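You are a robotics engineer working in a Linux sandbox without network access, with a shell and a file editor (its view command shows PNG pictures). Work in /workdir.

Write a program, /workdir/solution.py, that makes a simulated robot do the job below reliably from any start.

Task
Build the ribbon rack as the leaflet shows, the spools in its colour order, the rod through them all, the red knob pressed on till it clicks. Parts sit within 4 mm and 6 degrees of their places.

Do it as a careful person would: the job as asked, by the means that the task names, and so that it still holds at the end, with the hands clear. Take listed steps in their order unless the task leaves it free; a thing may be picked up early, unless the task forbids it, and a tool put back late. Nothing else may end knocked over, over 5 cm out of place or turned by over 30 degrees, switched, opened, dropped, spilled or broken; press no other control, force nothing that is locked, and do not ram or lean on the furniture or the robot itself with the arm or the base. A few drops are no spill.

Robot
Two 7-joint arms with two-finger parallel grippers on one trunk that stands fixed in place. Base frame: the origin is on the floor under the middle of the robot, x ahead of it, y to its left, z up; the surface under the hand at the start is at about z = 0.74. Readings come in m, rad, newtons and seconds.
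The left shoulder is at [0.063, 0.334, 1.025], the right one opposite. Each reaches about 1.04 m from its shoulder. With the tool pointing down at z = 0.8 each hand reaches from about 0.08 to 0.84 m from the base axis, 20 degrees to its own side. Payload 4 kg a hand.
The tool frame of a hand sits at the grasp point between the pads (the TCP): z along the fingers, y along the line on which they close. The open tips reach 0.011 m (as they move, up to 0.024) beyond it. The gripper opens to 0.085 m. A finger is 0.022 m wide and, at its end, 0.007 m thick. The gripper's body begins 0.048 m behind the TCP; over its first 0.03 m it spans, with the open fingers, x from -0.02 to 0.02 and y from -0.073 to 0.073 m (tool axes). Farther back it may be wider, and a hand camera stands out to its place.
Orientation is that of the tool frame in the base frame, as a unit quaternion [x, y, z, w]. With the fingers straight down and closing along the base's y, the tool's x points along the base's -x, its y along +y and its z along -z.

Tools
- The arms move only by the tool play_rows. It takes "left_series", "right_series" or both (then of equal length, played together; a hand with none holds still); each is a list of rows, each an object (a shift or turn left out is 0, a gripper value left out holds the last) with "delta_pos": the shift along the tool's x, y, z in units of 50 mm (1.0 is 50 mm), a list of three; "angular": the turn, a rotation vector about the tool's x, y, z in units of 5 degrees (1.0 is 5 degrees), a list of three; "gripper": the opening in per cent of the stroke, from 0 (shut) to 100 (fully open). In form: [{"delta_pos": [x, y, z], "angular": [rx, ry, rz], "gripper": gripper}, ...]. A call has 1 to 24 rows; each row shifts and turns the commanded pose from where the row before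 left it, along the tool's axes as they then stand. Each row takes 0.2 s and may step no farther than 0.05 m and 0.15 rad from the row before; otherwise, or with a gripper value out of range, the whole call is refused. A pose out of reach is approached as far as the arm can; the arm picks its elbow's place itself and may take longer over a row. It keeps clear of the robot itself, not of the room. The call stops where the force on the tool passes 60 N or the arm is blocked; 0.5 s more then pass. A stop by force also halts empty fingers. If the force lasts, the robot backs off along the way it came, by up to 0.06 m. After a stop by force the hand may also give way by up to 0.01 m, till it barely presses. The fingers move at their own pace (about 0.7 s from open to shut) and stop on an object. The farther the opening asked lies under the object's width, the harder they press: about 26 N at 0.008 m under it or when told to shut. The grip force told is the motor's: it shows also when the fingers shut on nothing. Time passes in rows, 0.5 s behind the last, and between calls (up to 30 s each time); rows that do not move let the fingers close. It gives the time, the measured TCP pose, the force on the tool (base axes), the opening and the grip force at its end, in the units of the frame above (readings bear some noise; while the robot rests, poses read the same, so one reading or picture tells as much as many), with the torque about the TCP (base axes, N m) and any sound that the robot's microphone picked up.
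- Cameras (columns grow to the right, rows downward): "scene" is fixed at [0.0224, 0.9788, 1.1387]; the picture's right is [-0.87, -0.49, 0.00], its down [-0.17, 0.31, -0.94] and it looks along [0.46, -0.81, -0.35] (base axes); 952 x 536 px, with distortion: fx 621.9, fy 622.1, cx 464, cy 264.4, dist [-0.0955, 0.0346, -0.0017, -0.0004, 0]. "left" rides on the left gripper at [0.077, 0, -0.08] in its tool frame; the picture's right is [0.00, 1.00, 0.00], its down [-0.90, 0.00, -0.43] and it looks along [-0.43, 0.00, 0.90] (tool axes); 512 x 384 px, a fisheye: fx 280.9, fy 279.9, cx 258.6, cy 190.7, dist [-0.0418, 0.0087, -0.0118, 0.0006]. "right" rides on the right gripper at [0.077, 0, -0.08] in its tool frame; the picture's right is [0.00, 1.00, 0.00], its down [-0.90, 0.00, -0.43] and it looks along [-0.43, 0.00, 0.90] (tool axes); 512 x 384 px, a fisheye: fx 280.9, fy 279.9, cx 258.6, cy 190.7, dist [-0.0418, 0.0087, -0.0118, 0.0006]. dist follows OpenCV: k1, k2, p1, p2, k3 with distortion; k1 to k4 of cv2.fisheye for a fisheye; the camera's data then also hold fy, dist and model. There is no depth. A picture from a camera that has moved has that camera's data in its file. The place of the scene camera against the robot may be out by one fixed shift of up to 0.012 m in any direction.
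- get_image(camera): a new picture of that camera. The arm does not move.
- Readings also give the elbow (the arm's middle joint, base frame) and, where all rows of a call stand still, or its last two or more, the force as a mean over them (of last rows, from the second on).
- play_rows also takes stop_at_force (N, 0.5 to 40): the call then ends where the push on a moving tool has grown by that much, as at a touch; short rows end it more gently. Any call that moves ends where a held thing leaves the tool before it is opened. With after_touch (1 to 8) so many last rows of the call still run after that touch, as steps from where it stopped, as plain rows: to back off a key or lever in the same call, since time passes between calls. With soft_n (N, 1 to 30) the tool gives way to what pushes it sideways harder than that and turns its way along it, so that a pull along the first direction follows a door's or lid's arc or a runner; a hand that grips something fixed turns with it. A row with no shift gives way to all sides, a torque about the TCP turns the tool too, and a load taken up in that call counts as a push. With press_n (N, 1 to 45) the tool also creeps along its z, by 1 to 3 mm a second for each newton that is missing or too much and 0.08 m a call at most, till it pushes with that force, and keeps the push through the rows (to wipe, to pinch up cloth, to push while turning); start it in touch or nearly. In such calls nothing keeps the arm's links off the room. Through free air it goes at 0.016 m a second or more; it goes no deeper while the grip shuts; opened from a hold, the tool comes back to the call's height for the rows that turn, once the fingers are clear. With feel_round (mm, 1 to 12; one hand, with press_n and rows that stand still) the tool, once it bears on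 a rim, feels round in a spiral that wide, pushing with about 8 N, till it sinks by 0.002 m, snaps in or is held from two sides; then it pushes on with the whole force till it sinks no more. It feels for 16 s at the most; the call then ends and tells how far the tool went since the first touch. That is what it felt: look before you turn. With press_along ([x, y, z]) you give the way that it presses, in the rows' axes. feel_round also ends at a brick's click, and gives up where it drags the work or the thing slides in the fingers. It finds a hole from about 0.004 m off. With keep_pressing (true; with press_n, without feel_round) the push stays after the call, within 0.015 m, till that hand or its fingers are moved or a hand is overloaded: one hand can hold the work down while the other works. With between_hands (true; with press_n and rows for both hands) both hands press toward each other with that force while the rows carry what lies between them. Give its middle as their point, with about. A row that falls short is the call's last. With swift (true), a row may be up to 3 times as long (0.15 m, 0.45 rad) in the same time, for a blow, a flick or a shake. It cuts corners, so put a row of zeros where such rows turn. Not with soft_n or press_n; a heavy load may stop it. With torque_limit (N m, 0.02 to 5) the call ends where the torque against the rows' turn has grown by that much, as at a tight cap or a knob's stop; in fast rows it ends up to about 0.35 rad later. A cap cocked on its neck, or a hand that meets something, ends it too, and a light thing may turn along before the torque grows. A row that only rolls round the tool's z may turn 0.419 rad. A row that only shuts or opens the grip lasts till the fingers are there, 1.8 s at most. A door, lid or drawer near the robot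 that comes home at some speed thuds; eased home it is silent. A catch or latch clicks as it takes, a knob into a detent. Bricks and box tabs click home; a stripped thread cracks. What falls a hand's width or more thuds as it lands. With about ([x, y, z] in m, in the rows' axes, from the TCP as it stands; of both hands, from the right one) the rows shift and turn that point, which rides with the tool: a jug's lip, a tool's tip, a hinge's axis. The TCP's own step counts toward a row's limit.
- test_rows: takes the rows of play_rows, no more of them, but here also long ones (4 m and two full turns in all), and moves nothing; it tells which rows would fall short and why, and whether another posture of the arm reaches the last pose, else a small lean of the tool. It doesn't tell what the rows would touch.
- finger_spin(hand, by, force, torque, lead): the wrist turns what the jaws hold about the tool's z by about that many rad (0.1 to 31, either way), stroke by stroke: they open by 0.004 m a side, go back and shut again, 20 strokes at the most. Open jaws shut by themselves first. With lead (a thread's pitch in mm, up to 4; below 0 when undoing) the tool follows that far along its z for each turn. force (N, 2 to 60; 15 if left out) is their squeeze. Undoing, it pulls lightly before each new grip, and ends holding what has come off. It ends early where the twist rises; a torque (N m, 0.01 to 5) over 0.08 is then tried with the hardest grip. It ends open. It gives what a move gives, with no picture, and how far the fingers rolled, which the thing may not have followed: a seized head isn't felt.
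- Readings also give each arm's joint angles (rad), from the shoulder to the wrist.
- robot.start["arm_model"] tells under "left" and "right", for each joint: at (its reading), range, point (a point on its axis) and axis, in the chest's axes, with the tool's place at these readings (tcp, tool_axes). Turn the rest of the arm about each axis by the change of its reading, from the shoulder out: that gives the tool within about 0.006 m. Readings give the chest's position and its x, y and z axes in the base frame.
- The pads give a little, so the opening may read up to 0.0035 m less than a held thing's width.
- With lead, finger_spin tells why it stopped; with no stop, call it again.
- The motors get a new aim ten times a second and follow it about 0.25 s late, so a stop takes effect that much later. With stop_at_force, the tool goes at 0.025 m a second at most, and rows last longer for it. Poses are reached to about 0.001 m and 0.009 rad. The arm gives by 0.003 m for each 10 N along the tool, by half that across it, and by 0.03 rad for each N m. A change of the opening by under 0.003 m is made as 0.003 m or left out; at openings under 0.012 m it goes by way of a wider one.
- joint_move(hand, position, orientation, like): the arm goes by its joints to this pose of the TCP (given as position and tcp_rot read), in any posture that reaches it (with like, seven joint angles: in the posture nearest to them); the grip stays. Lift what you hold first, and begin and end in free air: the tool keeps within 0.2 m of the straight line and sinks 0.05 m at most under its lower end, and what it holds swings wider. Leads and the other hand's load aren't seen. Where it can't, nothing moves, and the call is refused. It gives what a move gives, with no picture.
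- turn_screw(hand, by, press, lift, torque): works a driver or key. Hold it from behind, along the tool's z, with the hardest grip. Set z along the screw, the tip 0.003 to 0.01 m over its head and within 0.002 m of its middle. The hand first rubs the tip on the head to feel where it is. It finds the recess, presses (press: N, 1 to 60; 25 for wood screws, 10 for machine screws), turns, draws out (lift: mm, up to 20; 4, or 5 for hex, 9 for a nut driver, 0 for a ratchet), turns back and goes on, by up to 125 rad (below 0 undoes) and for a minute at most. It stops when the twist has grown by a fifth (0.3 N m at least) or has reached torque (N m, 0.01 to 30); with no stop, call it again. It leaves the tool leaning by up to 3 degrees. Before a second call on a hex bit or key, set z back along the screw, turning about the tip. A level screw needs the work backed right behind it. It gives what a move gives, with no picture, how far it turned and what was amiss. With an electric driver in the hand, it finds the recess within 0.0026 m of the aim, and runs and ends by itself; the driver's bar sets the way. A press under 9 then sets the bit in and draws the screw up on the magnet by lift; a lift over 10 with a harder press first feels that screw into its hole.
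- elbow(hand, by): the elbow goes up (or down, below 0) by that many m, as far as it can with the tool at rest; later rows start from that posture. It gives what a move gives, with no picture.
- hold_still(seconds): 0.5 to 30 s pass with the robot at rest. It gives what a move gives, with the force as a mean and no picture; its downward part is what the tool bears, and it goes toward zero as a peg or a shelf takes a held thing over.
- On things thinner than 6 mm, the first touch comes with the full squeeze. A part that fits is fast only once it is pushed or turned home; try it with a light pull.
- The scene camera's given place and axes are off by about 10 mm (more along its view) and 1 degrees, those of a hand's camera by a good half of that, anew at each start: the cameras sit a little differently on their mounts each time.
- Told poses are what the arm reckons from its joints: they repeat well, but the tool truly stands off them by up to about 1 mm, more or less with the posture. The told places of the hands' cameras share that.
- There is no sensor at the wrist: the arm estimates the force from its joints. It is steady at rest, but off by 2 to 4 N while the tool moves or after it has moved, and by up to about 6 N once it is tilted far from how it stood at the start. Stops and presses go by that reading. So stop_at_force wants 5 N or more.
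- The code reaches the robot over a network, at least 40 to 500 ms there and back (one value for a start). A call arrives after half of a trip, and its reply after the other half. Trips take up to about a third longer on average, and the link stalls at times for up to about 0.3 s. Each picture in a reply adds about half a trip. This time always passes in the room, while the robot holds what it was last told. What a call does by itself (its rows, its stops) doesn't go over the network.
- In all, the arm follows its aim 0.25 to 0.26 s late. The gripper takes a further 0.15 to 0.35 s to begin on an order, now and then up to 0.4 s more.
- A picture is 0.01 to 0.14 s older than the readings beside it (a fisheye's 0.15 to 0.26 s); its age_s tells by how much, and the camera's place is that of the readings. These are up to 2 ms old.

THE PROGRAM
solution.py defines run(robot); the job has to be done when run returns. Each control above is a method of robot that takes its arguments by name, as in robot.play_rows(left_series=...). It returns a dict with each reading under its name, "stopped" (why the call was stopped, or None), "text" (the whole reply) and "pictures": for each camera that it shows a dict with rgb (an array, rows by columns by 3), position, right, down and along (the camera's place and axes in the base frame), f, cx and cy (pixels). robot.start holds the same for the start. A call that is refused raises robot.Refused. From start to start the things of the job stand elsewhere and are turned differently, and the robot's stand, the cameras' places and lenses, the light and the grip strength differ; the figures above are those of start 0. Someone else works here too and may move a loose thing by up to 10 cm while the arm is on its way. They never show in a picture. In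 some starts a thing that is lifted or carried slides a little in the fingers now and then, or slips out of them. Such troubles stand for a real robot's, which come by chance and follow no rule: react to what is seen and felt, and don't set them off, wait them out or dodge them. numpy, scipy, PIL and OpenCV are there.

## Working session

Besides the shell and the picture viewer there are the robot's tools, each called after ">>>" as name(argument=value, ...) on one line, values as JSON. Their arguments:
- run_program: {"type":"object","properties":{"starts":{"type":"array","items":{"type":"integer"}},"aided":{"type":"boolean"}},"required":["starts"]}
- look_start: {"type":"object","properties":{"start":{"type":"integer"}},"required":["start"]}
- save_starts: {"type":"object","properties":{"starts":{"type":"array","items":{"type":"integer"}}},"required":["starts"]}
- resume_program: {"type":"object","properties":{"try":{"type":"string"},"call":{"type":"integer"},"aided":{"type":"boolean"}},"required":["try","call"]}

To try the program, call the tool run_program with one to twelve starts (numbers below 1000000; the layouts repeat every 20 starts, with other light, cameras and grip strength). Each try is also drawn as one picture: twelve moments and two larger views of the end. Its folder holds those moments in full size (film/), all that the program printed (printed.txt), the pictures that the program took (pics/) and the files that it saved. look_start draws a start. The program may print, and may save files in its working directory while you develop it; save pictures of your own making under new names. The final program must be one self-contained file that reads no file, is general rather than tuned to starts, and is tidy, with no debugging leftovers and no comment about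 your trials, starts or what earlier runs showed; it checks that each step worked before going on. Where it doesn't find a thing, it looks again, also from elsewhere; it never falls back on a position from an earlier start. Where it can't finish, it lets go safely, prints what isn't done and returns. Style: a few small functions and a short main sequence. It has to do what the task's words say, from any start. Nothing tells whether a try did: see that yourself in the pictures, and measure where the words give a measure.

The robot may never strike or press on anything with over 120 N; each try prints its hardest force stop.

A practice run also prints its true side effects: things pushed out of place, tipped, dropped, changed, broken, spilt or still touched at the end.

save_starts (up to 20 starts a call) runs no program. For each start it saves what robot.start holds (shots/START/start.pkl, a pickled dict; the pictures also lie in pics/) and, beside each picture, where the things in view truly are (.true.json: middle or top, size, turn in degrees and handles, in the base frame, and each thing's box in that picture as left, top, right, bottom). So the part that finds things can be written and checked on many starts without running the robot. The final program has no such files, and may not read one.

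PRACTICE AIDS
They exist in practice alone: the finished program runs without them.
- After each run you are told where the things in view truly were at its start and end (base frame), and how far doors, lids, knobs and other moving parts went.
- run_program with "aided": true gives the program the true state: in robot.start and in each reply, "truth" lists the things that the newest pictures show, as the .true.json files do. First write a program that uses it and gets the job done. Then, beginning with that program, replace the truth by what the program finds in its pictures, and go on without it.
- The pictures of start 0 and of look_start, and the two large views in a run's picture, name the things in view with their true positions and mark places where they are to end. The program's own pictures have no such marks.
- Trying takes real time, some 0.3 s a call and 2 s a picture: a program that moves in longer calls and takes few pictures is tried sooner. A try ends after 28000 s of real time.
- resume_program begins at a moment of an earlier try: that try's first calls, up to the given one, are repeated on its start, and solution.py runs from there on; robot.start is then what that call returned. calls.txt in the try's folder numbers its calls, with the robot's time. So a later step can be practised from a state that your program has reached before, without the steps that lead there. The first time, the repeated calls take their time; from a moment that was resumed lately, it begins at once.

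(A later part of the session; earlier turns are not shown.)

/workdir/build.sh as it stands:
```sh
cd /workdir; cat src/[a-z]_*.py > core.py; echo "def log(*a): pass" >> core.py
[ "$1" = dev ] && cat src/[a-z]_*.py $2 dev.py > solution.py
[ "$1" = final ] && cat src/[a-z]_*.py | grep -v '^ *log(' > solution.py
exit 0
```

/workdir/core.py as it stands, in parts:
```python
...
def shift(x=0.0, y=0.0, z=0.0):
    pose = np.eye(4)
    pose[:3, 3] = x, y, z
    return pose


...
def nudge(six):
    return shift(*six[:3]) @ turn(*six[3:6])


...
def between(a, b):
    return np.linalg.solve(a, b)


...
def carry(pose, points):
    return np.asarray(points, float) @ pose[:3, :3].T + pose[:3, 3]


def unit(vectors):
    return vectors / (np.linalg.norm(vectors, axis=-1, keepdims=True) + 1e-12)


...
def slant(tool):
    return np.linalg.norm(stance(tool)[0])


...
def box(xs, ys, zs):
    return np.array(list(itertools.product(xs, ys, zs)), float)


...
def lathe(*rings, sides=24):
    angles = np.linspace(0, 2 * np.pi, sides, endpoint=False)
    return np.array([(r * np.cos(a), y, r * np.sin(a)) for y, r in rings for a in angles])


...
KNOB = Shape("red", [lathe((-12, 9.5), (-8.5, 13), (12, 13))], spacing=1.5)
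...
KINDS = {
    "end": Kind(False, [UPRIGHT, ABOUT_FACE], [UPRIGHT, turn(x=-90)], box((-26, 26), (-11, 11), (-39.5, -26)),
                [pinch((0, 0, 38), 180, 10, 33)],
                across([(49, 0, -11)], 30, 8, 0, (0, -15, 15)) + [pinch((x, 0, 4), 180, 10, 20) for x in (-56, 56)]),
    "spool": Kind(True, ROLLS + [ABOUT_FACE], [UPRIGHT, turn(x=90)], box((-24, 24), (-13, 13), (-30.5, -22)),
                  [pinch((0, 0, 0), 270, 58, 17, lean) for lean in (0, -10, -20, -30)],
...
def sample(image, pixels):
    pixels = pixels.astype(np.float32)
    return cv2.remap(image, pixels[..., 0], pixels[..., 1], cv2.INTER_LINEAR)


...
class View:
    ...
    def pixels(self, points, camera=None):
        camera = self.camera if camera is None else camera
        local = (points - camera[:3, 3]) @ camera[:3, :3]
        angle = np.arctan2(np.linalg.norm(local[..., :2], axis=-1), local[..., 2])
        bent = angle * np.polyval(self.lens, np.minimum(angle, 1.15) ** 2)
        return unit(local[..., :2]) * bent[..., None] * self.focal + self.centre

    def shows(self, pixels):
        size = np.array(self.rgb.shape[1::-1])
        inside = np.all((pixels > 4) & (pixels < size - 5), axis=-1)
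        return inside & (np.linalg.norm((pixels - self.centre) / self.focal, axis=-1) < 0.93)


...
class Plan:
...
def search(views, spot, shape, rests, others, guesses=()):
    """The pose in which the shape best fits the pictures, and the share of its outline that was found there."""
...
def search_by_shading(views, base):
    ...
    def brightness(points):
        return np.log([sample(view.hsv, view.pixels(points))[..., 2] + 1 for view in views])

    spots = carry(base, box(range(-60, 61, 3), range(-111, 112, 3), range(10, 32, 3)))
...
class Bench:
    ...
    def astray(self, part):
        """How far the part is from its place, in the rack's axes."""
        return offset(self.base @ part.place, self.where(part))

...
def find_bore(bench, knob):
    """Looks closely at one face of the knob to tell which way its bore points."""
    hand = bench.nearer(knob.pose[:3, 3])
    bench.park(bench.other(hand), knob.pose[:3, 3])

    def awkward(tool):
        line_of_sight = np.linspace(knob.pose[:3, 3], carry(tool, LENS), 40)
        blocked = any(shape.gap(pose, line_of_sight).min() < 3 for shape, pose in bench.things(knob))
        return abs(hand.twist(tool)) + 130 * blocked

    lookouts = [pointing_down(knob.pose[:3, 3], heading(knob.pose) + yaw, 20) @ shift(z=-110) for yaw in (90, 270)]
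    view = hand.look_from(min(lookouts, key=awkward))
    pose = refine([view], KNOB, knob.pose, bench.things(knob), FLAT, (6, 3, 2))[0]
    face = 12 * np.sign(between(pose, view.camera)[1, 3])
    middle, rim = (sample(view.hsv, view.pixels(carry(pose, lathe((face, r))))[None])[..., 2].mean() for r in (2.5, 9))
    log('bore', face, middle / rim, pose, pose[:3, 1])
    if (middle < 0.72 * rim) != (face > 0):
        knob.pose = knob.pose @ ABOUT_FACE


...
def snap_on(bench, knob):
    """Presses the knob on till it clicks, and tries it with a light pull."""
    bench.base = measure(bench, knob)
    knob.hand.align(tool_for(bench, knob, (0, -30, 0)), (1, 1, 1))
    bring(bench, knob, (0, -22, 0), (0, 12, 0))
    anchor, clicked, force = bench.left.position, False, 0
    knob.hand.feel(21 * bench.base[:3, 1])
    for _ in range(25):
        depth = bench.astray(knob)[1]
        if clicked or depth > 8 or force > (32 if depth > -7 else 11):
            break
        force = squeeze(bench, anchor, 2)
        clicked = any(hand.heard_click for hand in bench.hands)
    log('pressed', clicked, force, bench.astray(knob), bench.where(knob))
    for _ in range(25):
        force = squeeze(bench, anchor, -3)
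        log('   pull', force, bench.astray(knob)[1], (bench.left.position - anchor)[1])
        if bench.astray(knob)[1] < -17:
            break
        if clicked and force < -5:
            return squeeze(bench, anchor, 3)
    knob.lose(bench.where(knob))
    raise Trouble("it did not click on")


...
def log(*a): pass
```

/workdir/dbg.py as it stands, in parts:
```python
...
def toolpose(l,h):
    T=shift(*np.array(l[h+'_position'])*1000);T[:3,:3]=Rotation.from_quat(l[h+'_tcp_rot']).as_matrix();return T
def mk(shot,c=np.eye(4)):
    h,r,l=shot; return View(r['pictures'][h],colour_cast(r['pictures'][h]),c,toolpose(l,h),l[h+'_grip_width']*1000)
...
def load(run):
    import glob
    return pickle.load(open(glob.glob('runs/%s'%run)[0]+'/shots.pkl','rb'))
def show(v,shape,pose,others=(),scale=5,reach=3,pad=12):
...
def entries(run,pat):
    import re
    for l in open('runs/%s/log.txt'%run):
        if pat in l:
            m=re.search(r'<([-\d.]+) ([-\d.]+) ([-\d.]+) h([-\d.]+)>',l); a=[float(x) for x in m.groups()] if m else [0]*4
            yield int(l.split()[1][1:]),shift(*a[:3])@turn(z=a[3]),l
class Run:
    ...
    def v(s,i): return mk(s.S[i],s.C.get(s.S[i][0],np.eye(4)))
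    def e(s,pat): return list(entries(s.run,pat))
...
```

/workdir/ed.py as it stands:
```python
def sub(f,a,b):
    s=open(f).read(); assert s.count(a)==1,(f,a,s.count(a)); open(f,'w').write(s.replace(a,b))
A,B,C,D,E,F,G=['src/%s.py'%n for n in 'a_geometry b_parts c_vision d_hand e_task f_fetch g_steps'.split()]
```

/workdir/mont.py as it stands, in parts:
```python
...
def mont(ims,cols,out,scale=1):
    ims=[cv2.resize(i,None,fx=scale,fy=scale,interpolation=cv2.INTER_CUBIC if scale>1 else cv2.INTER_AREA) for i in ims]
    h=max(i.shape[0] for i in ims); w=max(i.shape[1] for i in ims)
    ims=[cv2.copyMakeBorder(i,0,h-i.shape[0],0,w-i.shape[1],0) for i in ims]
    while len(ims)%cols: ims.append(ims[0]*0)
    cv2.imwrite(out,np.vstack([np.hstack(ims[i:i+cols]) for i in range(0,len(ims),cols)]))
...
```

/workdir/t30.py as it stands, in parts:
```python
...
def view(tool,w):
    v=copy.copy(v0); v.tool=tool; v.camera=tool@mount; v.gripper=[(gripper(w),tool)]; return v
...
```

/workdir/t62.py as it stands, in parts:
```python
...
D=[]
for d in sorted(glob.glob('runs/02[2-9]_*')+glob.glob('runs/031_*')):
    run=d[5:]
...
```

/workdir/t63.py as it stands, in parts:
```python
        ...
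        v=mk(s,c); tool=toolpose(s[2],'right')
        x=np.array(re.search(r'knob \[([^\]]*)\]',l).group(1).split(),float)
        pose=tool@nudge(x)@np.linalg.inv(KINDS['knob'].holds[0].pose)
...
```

View /workdir/v/m.png

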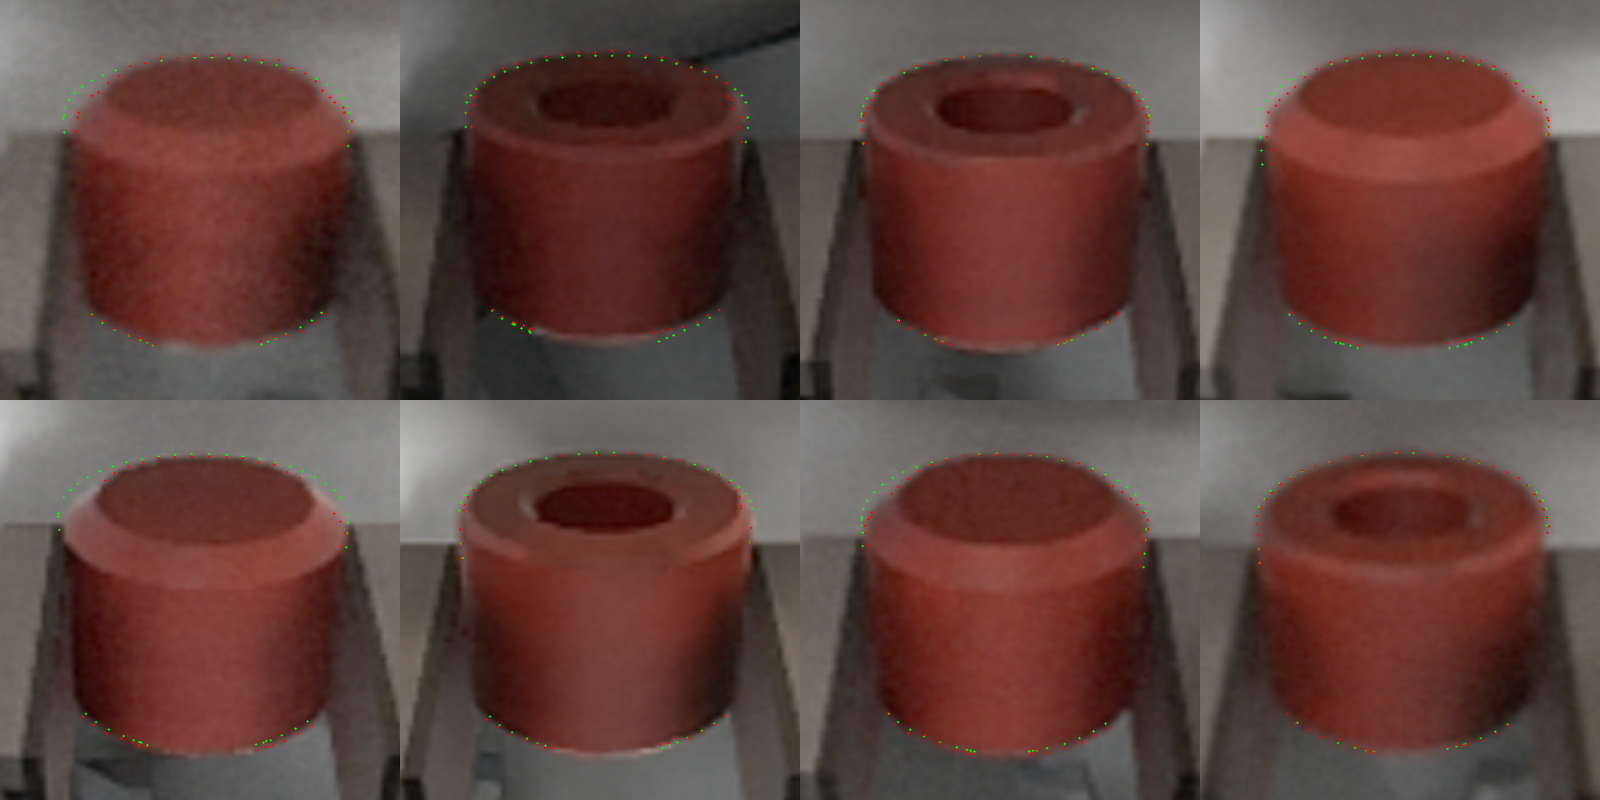

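```bash
cd /workdir && grep -H " bore " runs/029*/log.txt runs/031*/log.txt | cut -c6-140 && cat > t64.py <<'EOF'
from t51 import *
ims=[]
for run,p in [('031_start81',104),('031_start1059',94),('031_start1032',126),('031_start82',96)]:
    R=Run(run); e=[e for e in R.e(' bore ')][0]; v=R.v(e[0])
    ims.append(np.uint8(v.rgb.clip(0,255))[...,::-1][:,56:456]); ims.append(cv2.resize(show(v,KNOB,e[1],scale=6),(400,384)))
mont(ims[::2]+ims[1::2],4,'v/m.png',1)
EOF
OMP_NUM_THREADS=1 python t64.py
```

```text
029_start68/log.txt:#497 p126 bore 12.00 0.25 <300.2 -158.0 765.0 h-1.48>{red end k [300, -157, 765] y27.0 t90} [0.03 1 -0]
029_start68/log.txt:#520 p134 bore -12.00 1.02 <384.0 -58.9 752.8 h37.76>{red end k [385, -59, 752] y-7.0 t0} [-0 0 -1]
029_start69/log.txt:#520 p124 bore 12.00 0.31 <305.7 -213.3 765.0 h-4.45>{red end k [306, -210, 765] y86.0 t90} [0.08 1 0]
029_start69/log.txt:#542 p132 bore -12.00 0.97 <376.9 -199.3 759.3 h178.74>{red end k [377, -201, 759] y179.0 t90} [-0.02 -1 0]
029_start69/log.txt:#563 p139 bore 12.00 0.96 <370.9 -138.0 756.4 h8.54>{red end k [371, -134, 756] y166.0 t107} [-0.15 0.99 -0]
029_start70/log.txt:#399 p97 bore 12.00 0.44 <276.9 -183.9 765.0 h22.23>{red end k [277, -182, 765] y113.0 t90} [-0.38 0.93 -0]
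029_start70/log.txt:#421 p105 bore -12.00 0.92 <350.7 -27.3 754.0 h102.94>{red end k [351, -27, 753] y-77.0 t90} [-0.97 -0.22 0]
029_start71/log.txt:#470 p116 bore 12.00 0.32 <280.6 -190.1 765.0 h12.81>{red end k [281, -189, 765] y104.0 t90} [-0.22 0.98 0]
029_start71/log.txt:#491 p124 bore -12.00 1.03 <424.5 -65.5 753.1 h-34.59>{red end k [426, -65, 752] y-101.0 t0} [0 0 -1]
029_start73/log.txt:#427 p108 bore 12.00 0.58 <414.5 -149.5 765.0 h-20.21>{red end k [416, -149, 765] y69.0 t90} [0.35 0.94 -0]
029_start73/log.txt:#450 p116 bore -12.00 1.04 <494.9 -64.0 753.4 h-24.68>{red end k [496, -65, 752] y-57.0 t0} [0 0 -1]
029_start75/log.txt:#405 p102 bore 12.00 0.57 <299.6 -103.0 765.0 h-15.77>{red end k [301, -102, 765] y56.0 t90} [0.27 0.96 -0]
029_start75/log.txt:#426 p110 bore 12.00 0.60 <462.5 -40.6 753.1 h7.69>{red end k [463, -40, 753] y-172.0 t90} [-0.13 0.99 0]
029_start76/log.txt:#465 p117 bore -12.00 1.11 <317.7 -271.7 765.0 h20.91>{red end k [318, -272, 765] y111.0 t90} [-0.36 0.93 0]
029_start76/log.txt:#492 p126 bore 12.00 0.77 <331.9 -176.6 753.7 h-84.04>{red end k [335, -177, 753] y-84.0 t90} [0.99 0.1 0]
029_start76/log.txt:#557 p134 bore 12.00 0.19 <346.8 7.8 753.8 h179.40>{red end k [349, 8, 753] y-1.0 t90} [-0.01 -1 0]
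029_start77/log.txt:#458 p113 bore 12.00 0.42 <377.2 -190.2 765.0 h2.16>{red end k [377, -189, 765] y91.0 t90} [-0.04 1 0]
029_start77/log.txt:#480 p121 bore 12.00 0.72 <703.7 -97.9 753.4 h-2.56>{red end k [704, -98, 753] y-3.0 t90} [0.04 1 -0]
031_start1019/log.txt:#401 p100 bore 12.00 0.51 <400.0 -164.0 765.0 h-5.32>{red end k [401, -163, 765] y70.0 t90} [0.09 1 0]
031_start1032/log.txt:#556 p126 bore -12.00 0.92 <333.1 -154.9 765.0 h-166.13>{red end k [333, -157, 765] y71.0 t90} [0.24 -0.97 -0]
031_start1032/log.txt:#620 p134 bore 12.00 0.23 <332.7 138.6 753.8 h-178.95>{red end k [333, 138, 753] y1.0 t90} [0.02 -1 -0]
031_start1059/log.txt:#391 p94 bore -12.00 0.89 <402.5 -161.6 765.0 h174.30>{red end k [402, -163, 765] y92.0 t90} [-0.1 -1 -0]
031_start1059/log.txt:#467 p102 bore -12.00 0.94 <390.4 70.7 753.2 h179.64>{red end k [390, 70, 753] y-1.0 t90} [-0.01 -1 0]
031_start60/log.txt:#418 p98 bore 12.00 0.48 <298.4 -57.9 765.0 h-3.76>{red end k [299, -57, 765] y28.0 t90} [0.07 1 0]
031_start63/log.txt:#386 p96 bore 12.00 0.54 <383.2 -119.8 765.0 h14.59>{red end k [382, -118, 765] y72.0 t90} [-0.25 0.97 -0]
031_start74/log.txt:#383 p96 bore 12.00 0.42 <322.2 -158.7 765.0 h-12.83>{red end k [323, -156, 765] y8.0 t90} [0.22 0.98 0]
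031_start78/log.txt:#400 p100 bore -12.00 0.92 <332.1 -225.8 765.0 h-169.40>{red end k [332, -228, 765] y149.0 t90} [0.18 -0.98 -0]
031_start78/log.txt:#425 p108 bore 12.00 0.25 <461.0 -195.8 759.9 h-123.30>{red end k [460, -196, 759] y57.0 t90} [0.84 -0.55 0]
031_start78/log.txt:#445 p115 bore 12.00 0.23 <445.1 -274.4 759.8 h-104.07>{red end k [444, -275, 759] y74.0 t90} [0.97 -0.24 0]
031_start78/log.txt:#467 p122 bore 12.00 0.21 <443.9 -274.3 759.3 h-105.75>{red end k [444, -275, 759] y74.0 t90} [0.96 -0.27 -0]
031_start78/log.txt:#483 p129 bore 12.00 0.23 <449.5 -256.2 759.8 h-107.26>{red end k [449, -257, 759] y73.0 t90} [0.95 -0.3 0]
031_start79/log.txt:#419 p99 bore 12.00 0.55 <398.6 -164.1 765.0 h-6.37>{red end k [400, -163, 765] y85.0 t90} [0.11 0.99 -0]
031_start81/log.txt:#419 p104 bore -12.00 1.02 <376.4 -212.0 765.0 h-167.72>{red end k [376, -214, 765] y59.0 t90} [0.21 -0.98 -0]
031_start81/log.txt:#479 p112 bore 12.00 0.23 <401.4 70.6 754.5 h179.98>{red end k [403, 70, 753] y0.0 t90} [-0 -1 -0]
031_start81/log.txt:#582 p120 bore 12.00 0.36 <400.9 68.6 753.4 h0.14>{red end k [400, 69, 753] y0.0 t90} [-0 1 0]
031_start81/log.txt:#688 p128 bore -12.00 0.95 <404.2 70.3 755.1 h-0.10>{red end k [405, 72, 753] y0.0 t90} [0 1 -0]
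031_start81/log.txt:#792 p136 bore -12.00 0.95 <412.0 70.8 754.8 h-0.72>{red end k [413, 71, 753] y179.0 t90} [0.01 1 0]
031_start81/log.txt:#903 p144 bore 12.00 0.38 <404.1 66.0 753.6 h-0.46>{red end k [404, 66, 753] y-180.0 t90} [0.01 1 -0]
031_start82/log.txt:#382 p96 bore 12.00 0.27 <296.2 -197.7 765.0 h-11.23>{red end k [296, -195, 765] y56.0 t90} [0.19 0.98 0]
031_start84/log.txt:#385 p99 bore 12.00 0.38 <335.0 -183.0 765.0 h5.49>{red end k [336, -181, 765] y96.0 t90} [-0.1 1 0]
031_start85/log.txt:#450 p107 bore 12.00 0.61 <342.6 -201.7 765.0 h17.58>{red end k [343, -199, 765] y83.0 t90} [-0.3 0.95 0]
031_start85/log.txt:#471 p114 bore 12.00 1.11 <475.8 -58.6 749.5 h-133.85>{red end k [477, -58, 752] y14.0 t0} [0 -0 1]
031_start85/log.txt:#515 p123 bore 12.00 0.73 <470.9 -68.5 753.5 h-175.30>{red end k [472, -70, 753] y5.0 t90} [0.08 -1 0]
031_start85/log.txt:#536 p130 bore -12.00 1.08 <513.8 -61.8 756.2 h-167.71>{red end k [515, -61, 755] y-33.0 t17} [0.05 -0.23 -0.97]
```

View /workdir/v/m.png

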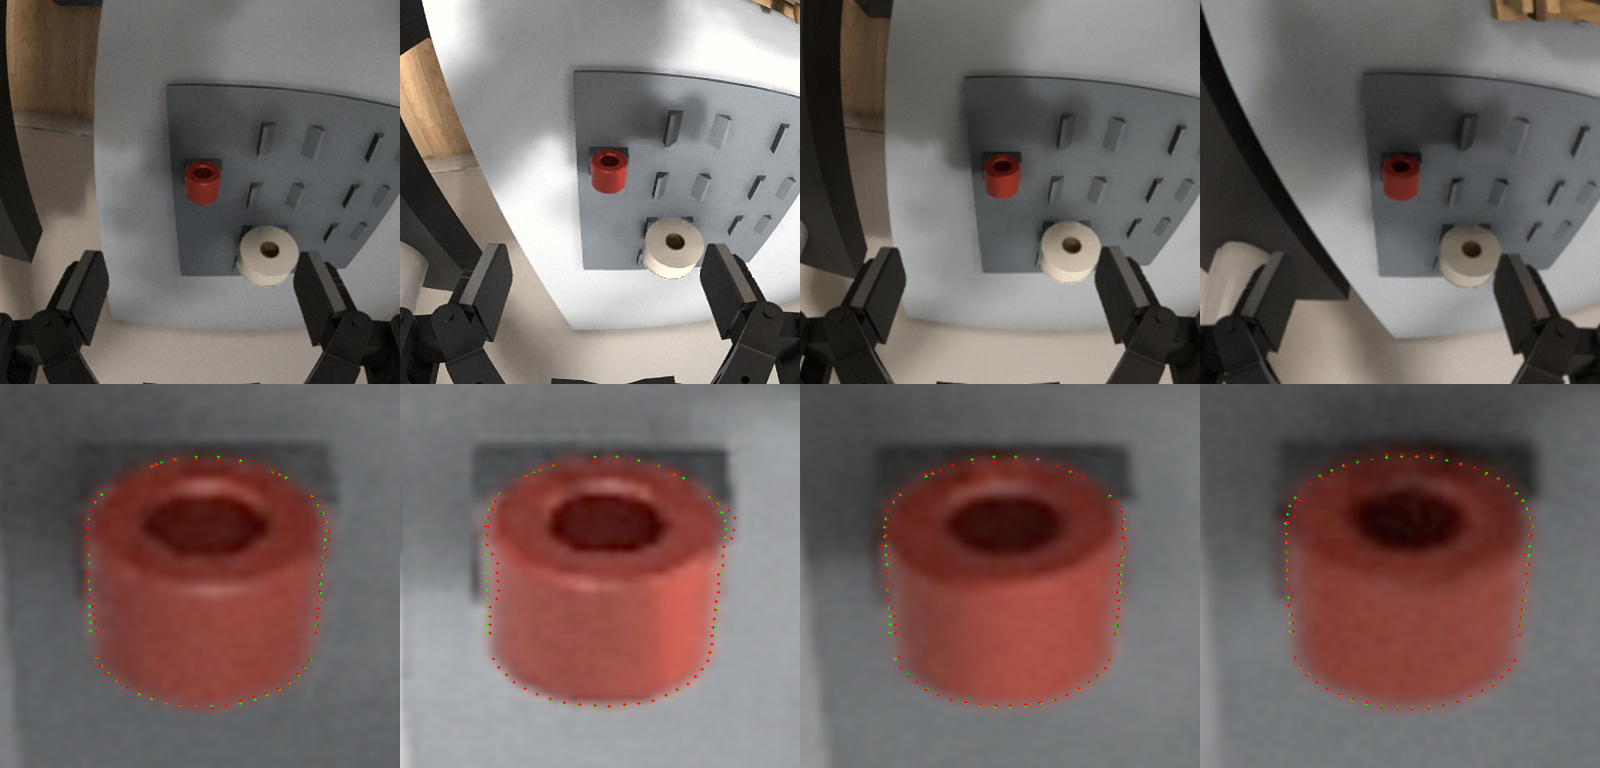

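```bash
cd /workdir && cat > t65.py <<'EOF'
from t51 import *
import glob,os
if not os.path.exists('bo.pkl'):
    D=[]
    for d in sorted(glob.glob('runs/02[89]_*')+glob.glob('runs/031_*')):
        run=d[5:]; E=list(entries(run,' bore '))
        if not E: continue
        R=Run(run)
        for p,pose,l in E:
            m=re.findall(r'\} \[([^\]]*)\]',l)
            if m: D.append((run,p,R.S[p],R.C[R.S[p][0]],pose[:3,3],np.array(m[0].split(),float),l))
    pickle.dump(D,open('bo.pkl','wb'))
D=pickle.load(open('bo.pkl','rb')); out=[]
def contrast(view,pose):
    face=12*np.sign(between(pose,view.camera)[1,3])
    spots=box((-2,0,2),face+np.arange(-4,5),(0,))[:,None]
    bore,rim=(np.log(sample(view.hsv,view.pixels(carry(pose,spots+lathe((0,r),sides=10))))[...,2]+1) for r in (2.5,9))
    return (rim.min(axis=1)-bore.mean(axis=1)).max()
for run,p,s,c,pos,y,l in D:
    v=mk(s,c); y=unit(y); x=unit(np.cross(y,(0.1,0,1))); pose=shift(*pos); pose[:3,:3]=np.c_[x,y,np.cross(x,y)]
    k=contrast(v,pose); im=cv2.resize(show(v,KNOB,pose,scale=3,pad=5),(130,130)); cv2.putText(im,'%.2f'%k,(0,14),0,0.55,(0,255,255),2); out.append((k,im))
out.sort(key=lambda o:o[0]); mont([o[1] for o in out],12,'v/m.png',1)
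H=[]
for run,p,s,c,base,t,l in pickle.load(open('kn.pkl','rb')):
    x=np.array(re.search(r'knob \[([^\]]*)\]',l).group(1).split(),float); tool=toolpose(s[2],'right')
    H.append(contrast(mk(s,c),tool@nudge(x)@np.linalg.inv(KINDS['knob'].holds[int(slant(tool)>12)].pose)))
print(np.sort(H))
EOF
OMP_NUM_THREADS=1 python t65.py
```

```text
[-0.06 -0.06 -0.03 -0.03 -0.02  0.01  0.02  0.02  0.02  0.02  0.02  0.04  0.05  0.05  0.06  0.07  0.07  0.08  0.08  0.09  0.09  0.1   0.1   0.11  0.11  0.13  0.13  0.14
  0.15  0.16  0.16  0.17  0.2   0.22  0.24  0.25  0.25  0.26  0.32  0.42  0.44  0.61]
```

View /workdir/v/m.png

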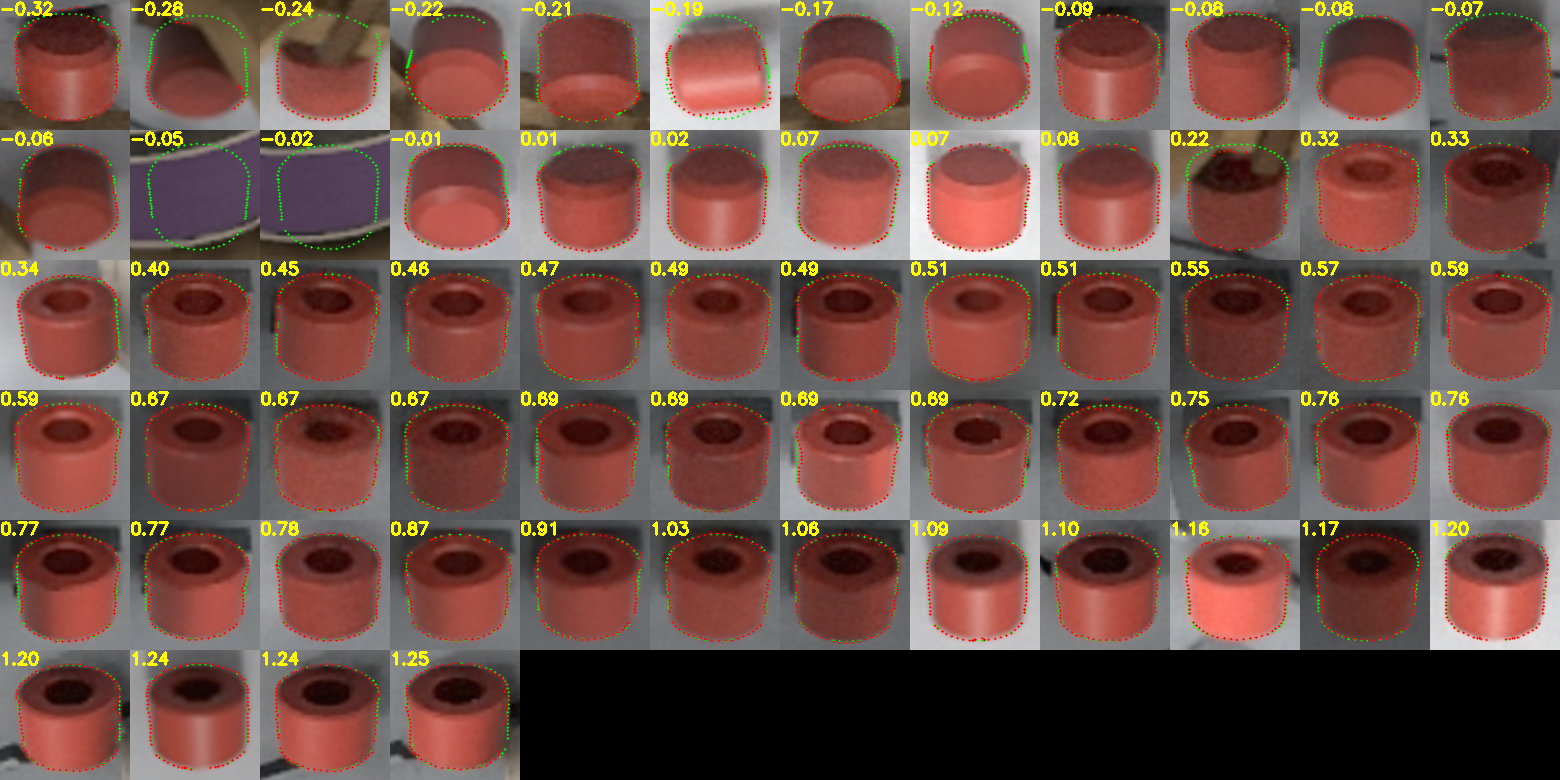

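```bash
cd /workdir && cat > e4.py <<'EOF'
from ed import *
sub(E, '''    middle, rim = (sample(view.hsv, view.pixels(carry(pose, lathe((face, r))))[None])[..., 2].mean() for r in (2.5, 9))
    log('bore', face, middle / rim, pose, pose[:3, 1])
    if (middle < 0.72 * rim) != (face > 0):
''', '''    spots = box((-2, 0, 2), face + np.arange(-4, 5), (0,))[:, None]
    middle, rim = (view.brightness(carry(pose, spots + lathe((0, radius), sides=10))) for radius in (2.5, 9))
    hollow = np.max(rim.min(axis=1) - middle.mean(axis=1)) > 0.17
    log('bore', face, np.max(rim.min(axis=1) - middle.mean(axis=1)), pose, pose[:3, 1])
    if hollow != (face > 0):
''')
sub(C, '''    def shows(self, pixels):
''', '''    def brightness(self, points):
        return np.log1p(sample(self.hsv, self.pixels(points))[..., 2])

    def shows(self, pixels):
''')
sub(C, '''        return np.log([sample(view.hsv, view.pixels(points))[..., 2] + 1 for view in views])
''', '''        return np.array([view.brightness(points) for view in views])
''')
sub(G, '''    for _ in range(25):
        depth = bench.astray(knob)[1]
        if clicked or depth > 8 or''', '''    for _ in range(30):
        depth = bench.astray(knob)[1]
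        if clicked or depth > 18 or''')
EOF
python e4.py && sh build.sh && for r in 031_start1032 031_start1019 031_start78; do echo == $r; grep -E "calib|measure|down| base |felt" runs/$r/log.txt | head -11 | cut -c1-210; done; echo; grep -h -E "down (right|left) end" runs/031*/log.txt | cut -c1-80
```

```text
== 031_start1032
#14 p5 calib right [1.84 -1.02 1.49 -0 0.04 0.22] [188 157 230 181 230 161] [1 0 0 0 0 0] <473.1 133.5 754.0 h9.95>{ribbon ra [471, 133, 754] y-80.0 t0}
#29 p11 calib left [-0.23 5.9 1.57 0.31 -0.08 -0.37] [116 230 219 168 230 162] [0 0 0 0 0 0] <472.0 133.5 754.0 h9.67>{ribbon ra [471, 133, 754] y-80.0 t0}
#32 p12 base 1.00 230 [-0.44 -0.64 0.06] <471.7 132.8 754.0 h9.73>{ribbon ra [471, 133, 754] y-80.0 t0}
#51 p19 measure right end [0.83 0.08 -0.43 0.1 0.14 0.14] [0.18 0.14 0.25] [115 67 230 87] [123 81 230 87] [-0.9 0.03 -0.78 -0.1 0.14 0.14]
#56 p20 base 1.00 208 [0.27 0.43 -0.31] <472.1 133.4 754.0 h9.67>{ribbon ra [471, 133, 754] y-80.0 t0}
#69 p20 down right end [-0.23 0.24 15.83 -0.35 0.01 0.28]
#70 p20 felt round right end [2.9 1.16 14.63 0.1 -0.14 0.63]
#71 p20 felt round right end [5.81 2.52 13.23 0.22 -0.03 -0.3]
#76 p21 base 1.00 230 [5.07 3.64 0.86] <476.5 137.9 754.0 h10.53>{ribbon ra [475, 137, 754] y-80.0 t0}
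#78 p22 base 1.00 230 [0.19 -0.12 -0.04] <476.7 137.8 754.0 h10.49>{ribbon ra [475, 137, 754] y-80.0 t0}
#84 p24 measure right end [-0.4 -0.11 15.81 -0.08 0.36 0.03] [-0.93 -0.1 0.03] [170 83 230 84] [194 89 230 86] [-0.54 -0.04 15.03 -0.02 0.5 0.17]
== 031_start1019
#14 p5 calib right [-0.63 2.06 -3.23 -0.23 -0.13 -0.36] [118 159 216 194 213 139] [0 0 0 0 0 0] <531.7 71.2 754.0 h-9.26>{ribbon ra [532, 70, 754] y-99.0 t0}
#29 p11 calib left [8.17 3.98 -21.26 -0.09 0.44 -0.1] [188 157 230 186 208 85] [1 0 0 0 0 1] <531.2 70.4 754.0 h-9.33>{ribbon ra [532, 70, 754] y-99.0 t0}
#33 p12 base 1.00 230 [-0.07 -0.18 0.09] <531.1 70.2 754.0 h-9.24>{ribbon ra [532, 70, 754] y-99.0 t0}
#52 p19 measure right end [1.39 0.45 -0.81 -0.04 -0.05 0.31] [0.54 0.38 -0.04] [146 52 230 115] [169 63 230 116] [-1.36 0.46 -0.17 0.04 -0.05 0.31]
#56 p20 base 1.00 210 [-1.09 -0.19 -0.04] <530.5 70.6 754.0 h-9.31>{ribbon ra [532, 70, 754] y-99.0 t0}
#70 p20 down right end [0.48 0.02 12.43 -0.25 -0.2 -0.05]
#71 p20 felt round right end [-1.28 -4.3 4.63 -0.11 -0.53 -0.97]
#76 p21 base 1.00 176 [-3.79 -4.23 -0.58] <526.1 67.0 754.0 h-9.90>{ribbon ra [528, 67, 754] y-100.0 t0}
#78 p22 base 1.00 179 [0.23 0.1 0] <526.4 67.1 754.0 h-9.89>{ribbon ra [528, 67, 754] y-100.0 t0}
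#80 p23 base 1.00 178 [-0.05 0.02 0.01] <526.3 67.1 754.0 h-9.89>{ribbon ra [528, 67, 754] y-100.0 t0}
#96 p27 measure left end [0.46 0.8 -0.51 -0.1 0.1 0.59] [0.36 0.55 -0.04] [152 60 195 68 58 40] [171 70 196 69 65 45] [-0.52 0.85 -1.27 0.1 0.1 0.59]
== 031_start78
#14 p5 calib right [4.1 1.67 7.1 0.35 0.09 0.33] [189 157 230 1 3 3] [0 0 0 172 227 155] <487.6 25.4 754.0 h9.69>{ribbon ra [577, 22, 754] y-101.0 t0}
#16 p5 TROUBLE calibrate  the pictures of the base do not agree |rack base [577, 22, 754] y-101.0 t0
#29 p11 calib right [3.49 0.7 6.71 0.23 0.28 0.3] [230 230 228 168 216 143] [0 0 0 0 0 0] <577.9 22.0 754.0 h-10.97>{ribbon ra [577, 22, 754] y-101.0 t0}
#43 p17 calib left [0.65 2.62 8.36 -0.45 0.25 0.06] [67 156 221 185 215 158] [3 0 0 0 0 0] <577.6 22.1 754.0 h-11.08>{ribbon ra [577, 22, 754] y-101.0 t0}
#46 p18 base 1.00 230 [0.16 -0.3 0.06] <577.7 21.8 754.0 h-11.03>{ribbon ra [577, 22, 754] y-101.0 t0}
#65 p25 measure right end [1.68 -0.16 -0.06 -0.13 -1.05 -0.44] [0.12 0.39 0.05] [124 60 230 84] [143 75 230 84] [-1.15 -0.08 -0.84 0.13 -1.05 -0.44]
#69 p26 base 1.00 205 [-0.97 -0.19 -0.05] <576.8 22.2 754.0 h-11.03>{ribbon ra [577, 22, 754] y-101.0 t0}
#83 p26 down right end [-0.03 -0.25 12.79 -0.28 0.23 -0.01]
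#84 p26 felt round right end [1.33 -1.22 0.68 0.03 0.6 -0.01]
#88 p27 base 0.99 179 [0.63 -0.02 -0.17] <577.4 22.0 754.0 h-11.20>{ribbon ra [577, 22, 754] y-101.0 t0}
#90 p28 base 1.00 178 [-0.01 -0.13 0] <577.4 21.9 754.0 h-11.19>{ribbon ra [577, 22, 754] y-101.0 t0}

#70 p20 down right end [0.48 0.02 12.43 -0.25 -0.2 -0.05]
#105 p28 down left end [0.57 -0.03 0.83 -0.21 -0.23 -0.16]
#69 p20 down right end [-0.23 0.24 15.83 -0.35 0.01 0.28]
#223 p49 down right end [0.02 -0.14 1.23 0.32 -0.01 0.33]
#254 p56 down left end [0.62 -0.02 0.79 0.21 -0.2 0.09]
#59 p20 down right end [-0.16 0.19 0.44 -0.41 -0.04 0.31]
#90 p27 down left end [0.13 0.32 -0.07 -0.07 0.12 -0.1]
#70 p20 down right end [0.1 -0.4 0.68 0.12 0.07 0.19]
#102 p27 down left end [0.02 -0.05 0.71 -0.08 -0.02 -0.11]
#64 p20 down right end [0.1 -0.28 0.26 0.14 -0.07 -0.18]
#93 p27 down left end [0.35 -0.24 0.11 0.14 0.22 -0.19]
#60 p20 down right end [0.64 -0.09 0.7 -0.26 0.07 0.06]
#99 p27 down left end [0 0.12 0.88 -0.04 0.04 0]
#83 p26 down right end [-0.03 -0.25 12.79 -0.28 0.23 -0.01]
#119 p33 down left end [1.19 0.23 0.48 -0.09 0.39 0.05]
#66 p20 down right end [0.03 -0.5 1.04 0.04 -0.28 -0.11]
#105 p27 down left end [0.05 -0.55 0.83 0.02 0.02 -0.2]
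#66 p20 down right end [0.46 -0.96 0.14 -0.01 -0.14 -0.09]
#99 p27 down left end [0.29 -0.29 0.54 -0.02 -0.18 -0.14]
#67 p20 down right end [0.1 0.08 0.16 -0.27 0.03 -0.05]
#97 p27 down left end [-0.5 -0.4 0.4 -0.15 0.05 0.03]
#63 p20 down right end [0.22 -0.35 0.96 0.07 -0.14 0.4]
#99 p27 down left end [0.07 -0.11 1.01 0.23 -0.08 0.18]
#68 p20 down right end [0.89 0.27 0.64 0.07 -0.1 0.13]
#171 p40 down left end [0.2 0.29 0.58 0.27 0.19 0.1]
```

```bash
cd /workdir && grep -n "hollow\|depth > 18" src/*.py | cut -c1-120; cat src/[a-z]_*.py | grep -v '^ *log(' | awk 'length>120 {print length": "$0}'
```

```text
src/e_task.py:219:    hollow = np.max(rim.min(axis=1) - middle.mean(axis=1)) > 0.17
src/e_task.py:221:    if hollow != (face > 0):
src/g_steps.py:140:        if clicked or depth > 18 or force > (32 if depth > -7 else 11):
127:     return [Grasp(shift(*point) @ turn(z=facing) @ turn(x=side + roll) @ pinch((0, 0, 0), yaw, width, depth, lean).pose, width)
129:                 [pinch((0, 16, 11), 270, 5, 14)], across([(0, y, 0) for y in (-88, -70, -45, 72, 88)], 22, 6, 90, (0, -15, 15))),
124:         self.table = np.float32((self.hsv[..., 1] < 0.15) & (self.hsv[..., 2] > 0.45 * np.percentile(self.hsv[..., 2], 80)))
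128:     mirrored_in_pad = (colours == "card")[:, None] & (light[..., 1] < 0.5 * (light[..., 1] * inside).max(axis=1, keepdims=True))
126:             known = cv2.dilate(sum((shadow for colours, shadow in shadows if colour in colours), unseen), np.ones((7, 7))) > 0
131:         for (middle, length), rest, yaw in itertools.product(patches, rests, range(0, 360, 90 if self.shape.radius > 100 else 18)):
121:     options = {"initial_simplex": np.vstack([np.zeros(6), np.diag(np.r_[5, 5, 5, np.degrees(6 / arms)])]), "maxfev": 200}
127:     guesses = sorted([*guesses, *(pose for plan in plans for pose in plan.guesses(rests))], key=lambda g: loss(np.zeros(6), g))
123:             start, end = (np.r_[t[:3, 3], stance(t)[0], self.bearing(t) + 180 + self.twist(t)] for t in (self.aim, target))
130:         spools = [Part(f"{colour} spool", SPOOLS[colour], right, shift(0, 72.5 - 29 * i, 29.5)) for i, colour in enumerate(ORDER)]
127:     pose, _ = search([view], bench.first_base[:3, 3], BASE, [UPRIGHT], bench.things(BASE, *(p for p in bench.parts if p.done)))
151:     for yaw, x, y, z in ((180, 0, -70 * hand.sign, 170), (110, -20, -30, 150), (180, -60, 50 * hand.sign, 75), (270, 40, 0, 130), (270, -60, 40, 150)):
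127:     obstacles = bench.things(part) + [(LEAFLET, bench.first_base)] + [holder for other in bench.kit for holder in other.holder]
130:     pose, share, in_sight = refine([hand.look()], part.shape, part.pose, bench.things(part) + part.holder, FLAT, (12, 8, 5, 3, 2))
131:         return [(view, shift(*x[12 + 3 * k:15 + 3 * k]) @ view.camera, *piece, pieces[:i] + pieces[i + 1:] + around + view.gripper)
```

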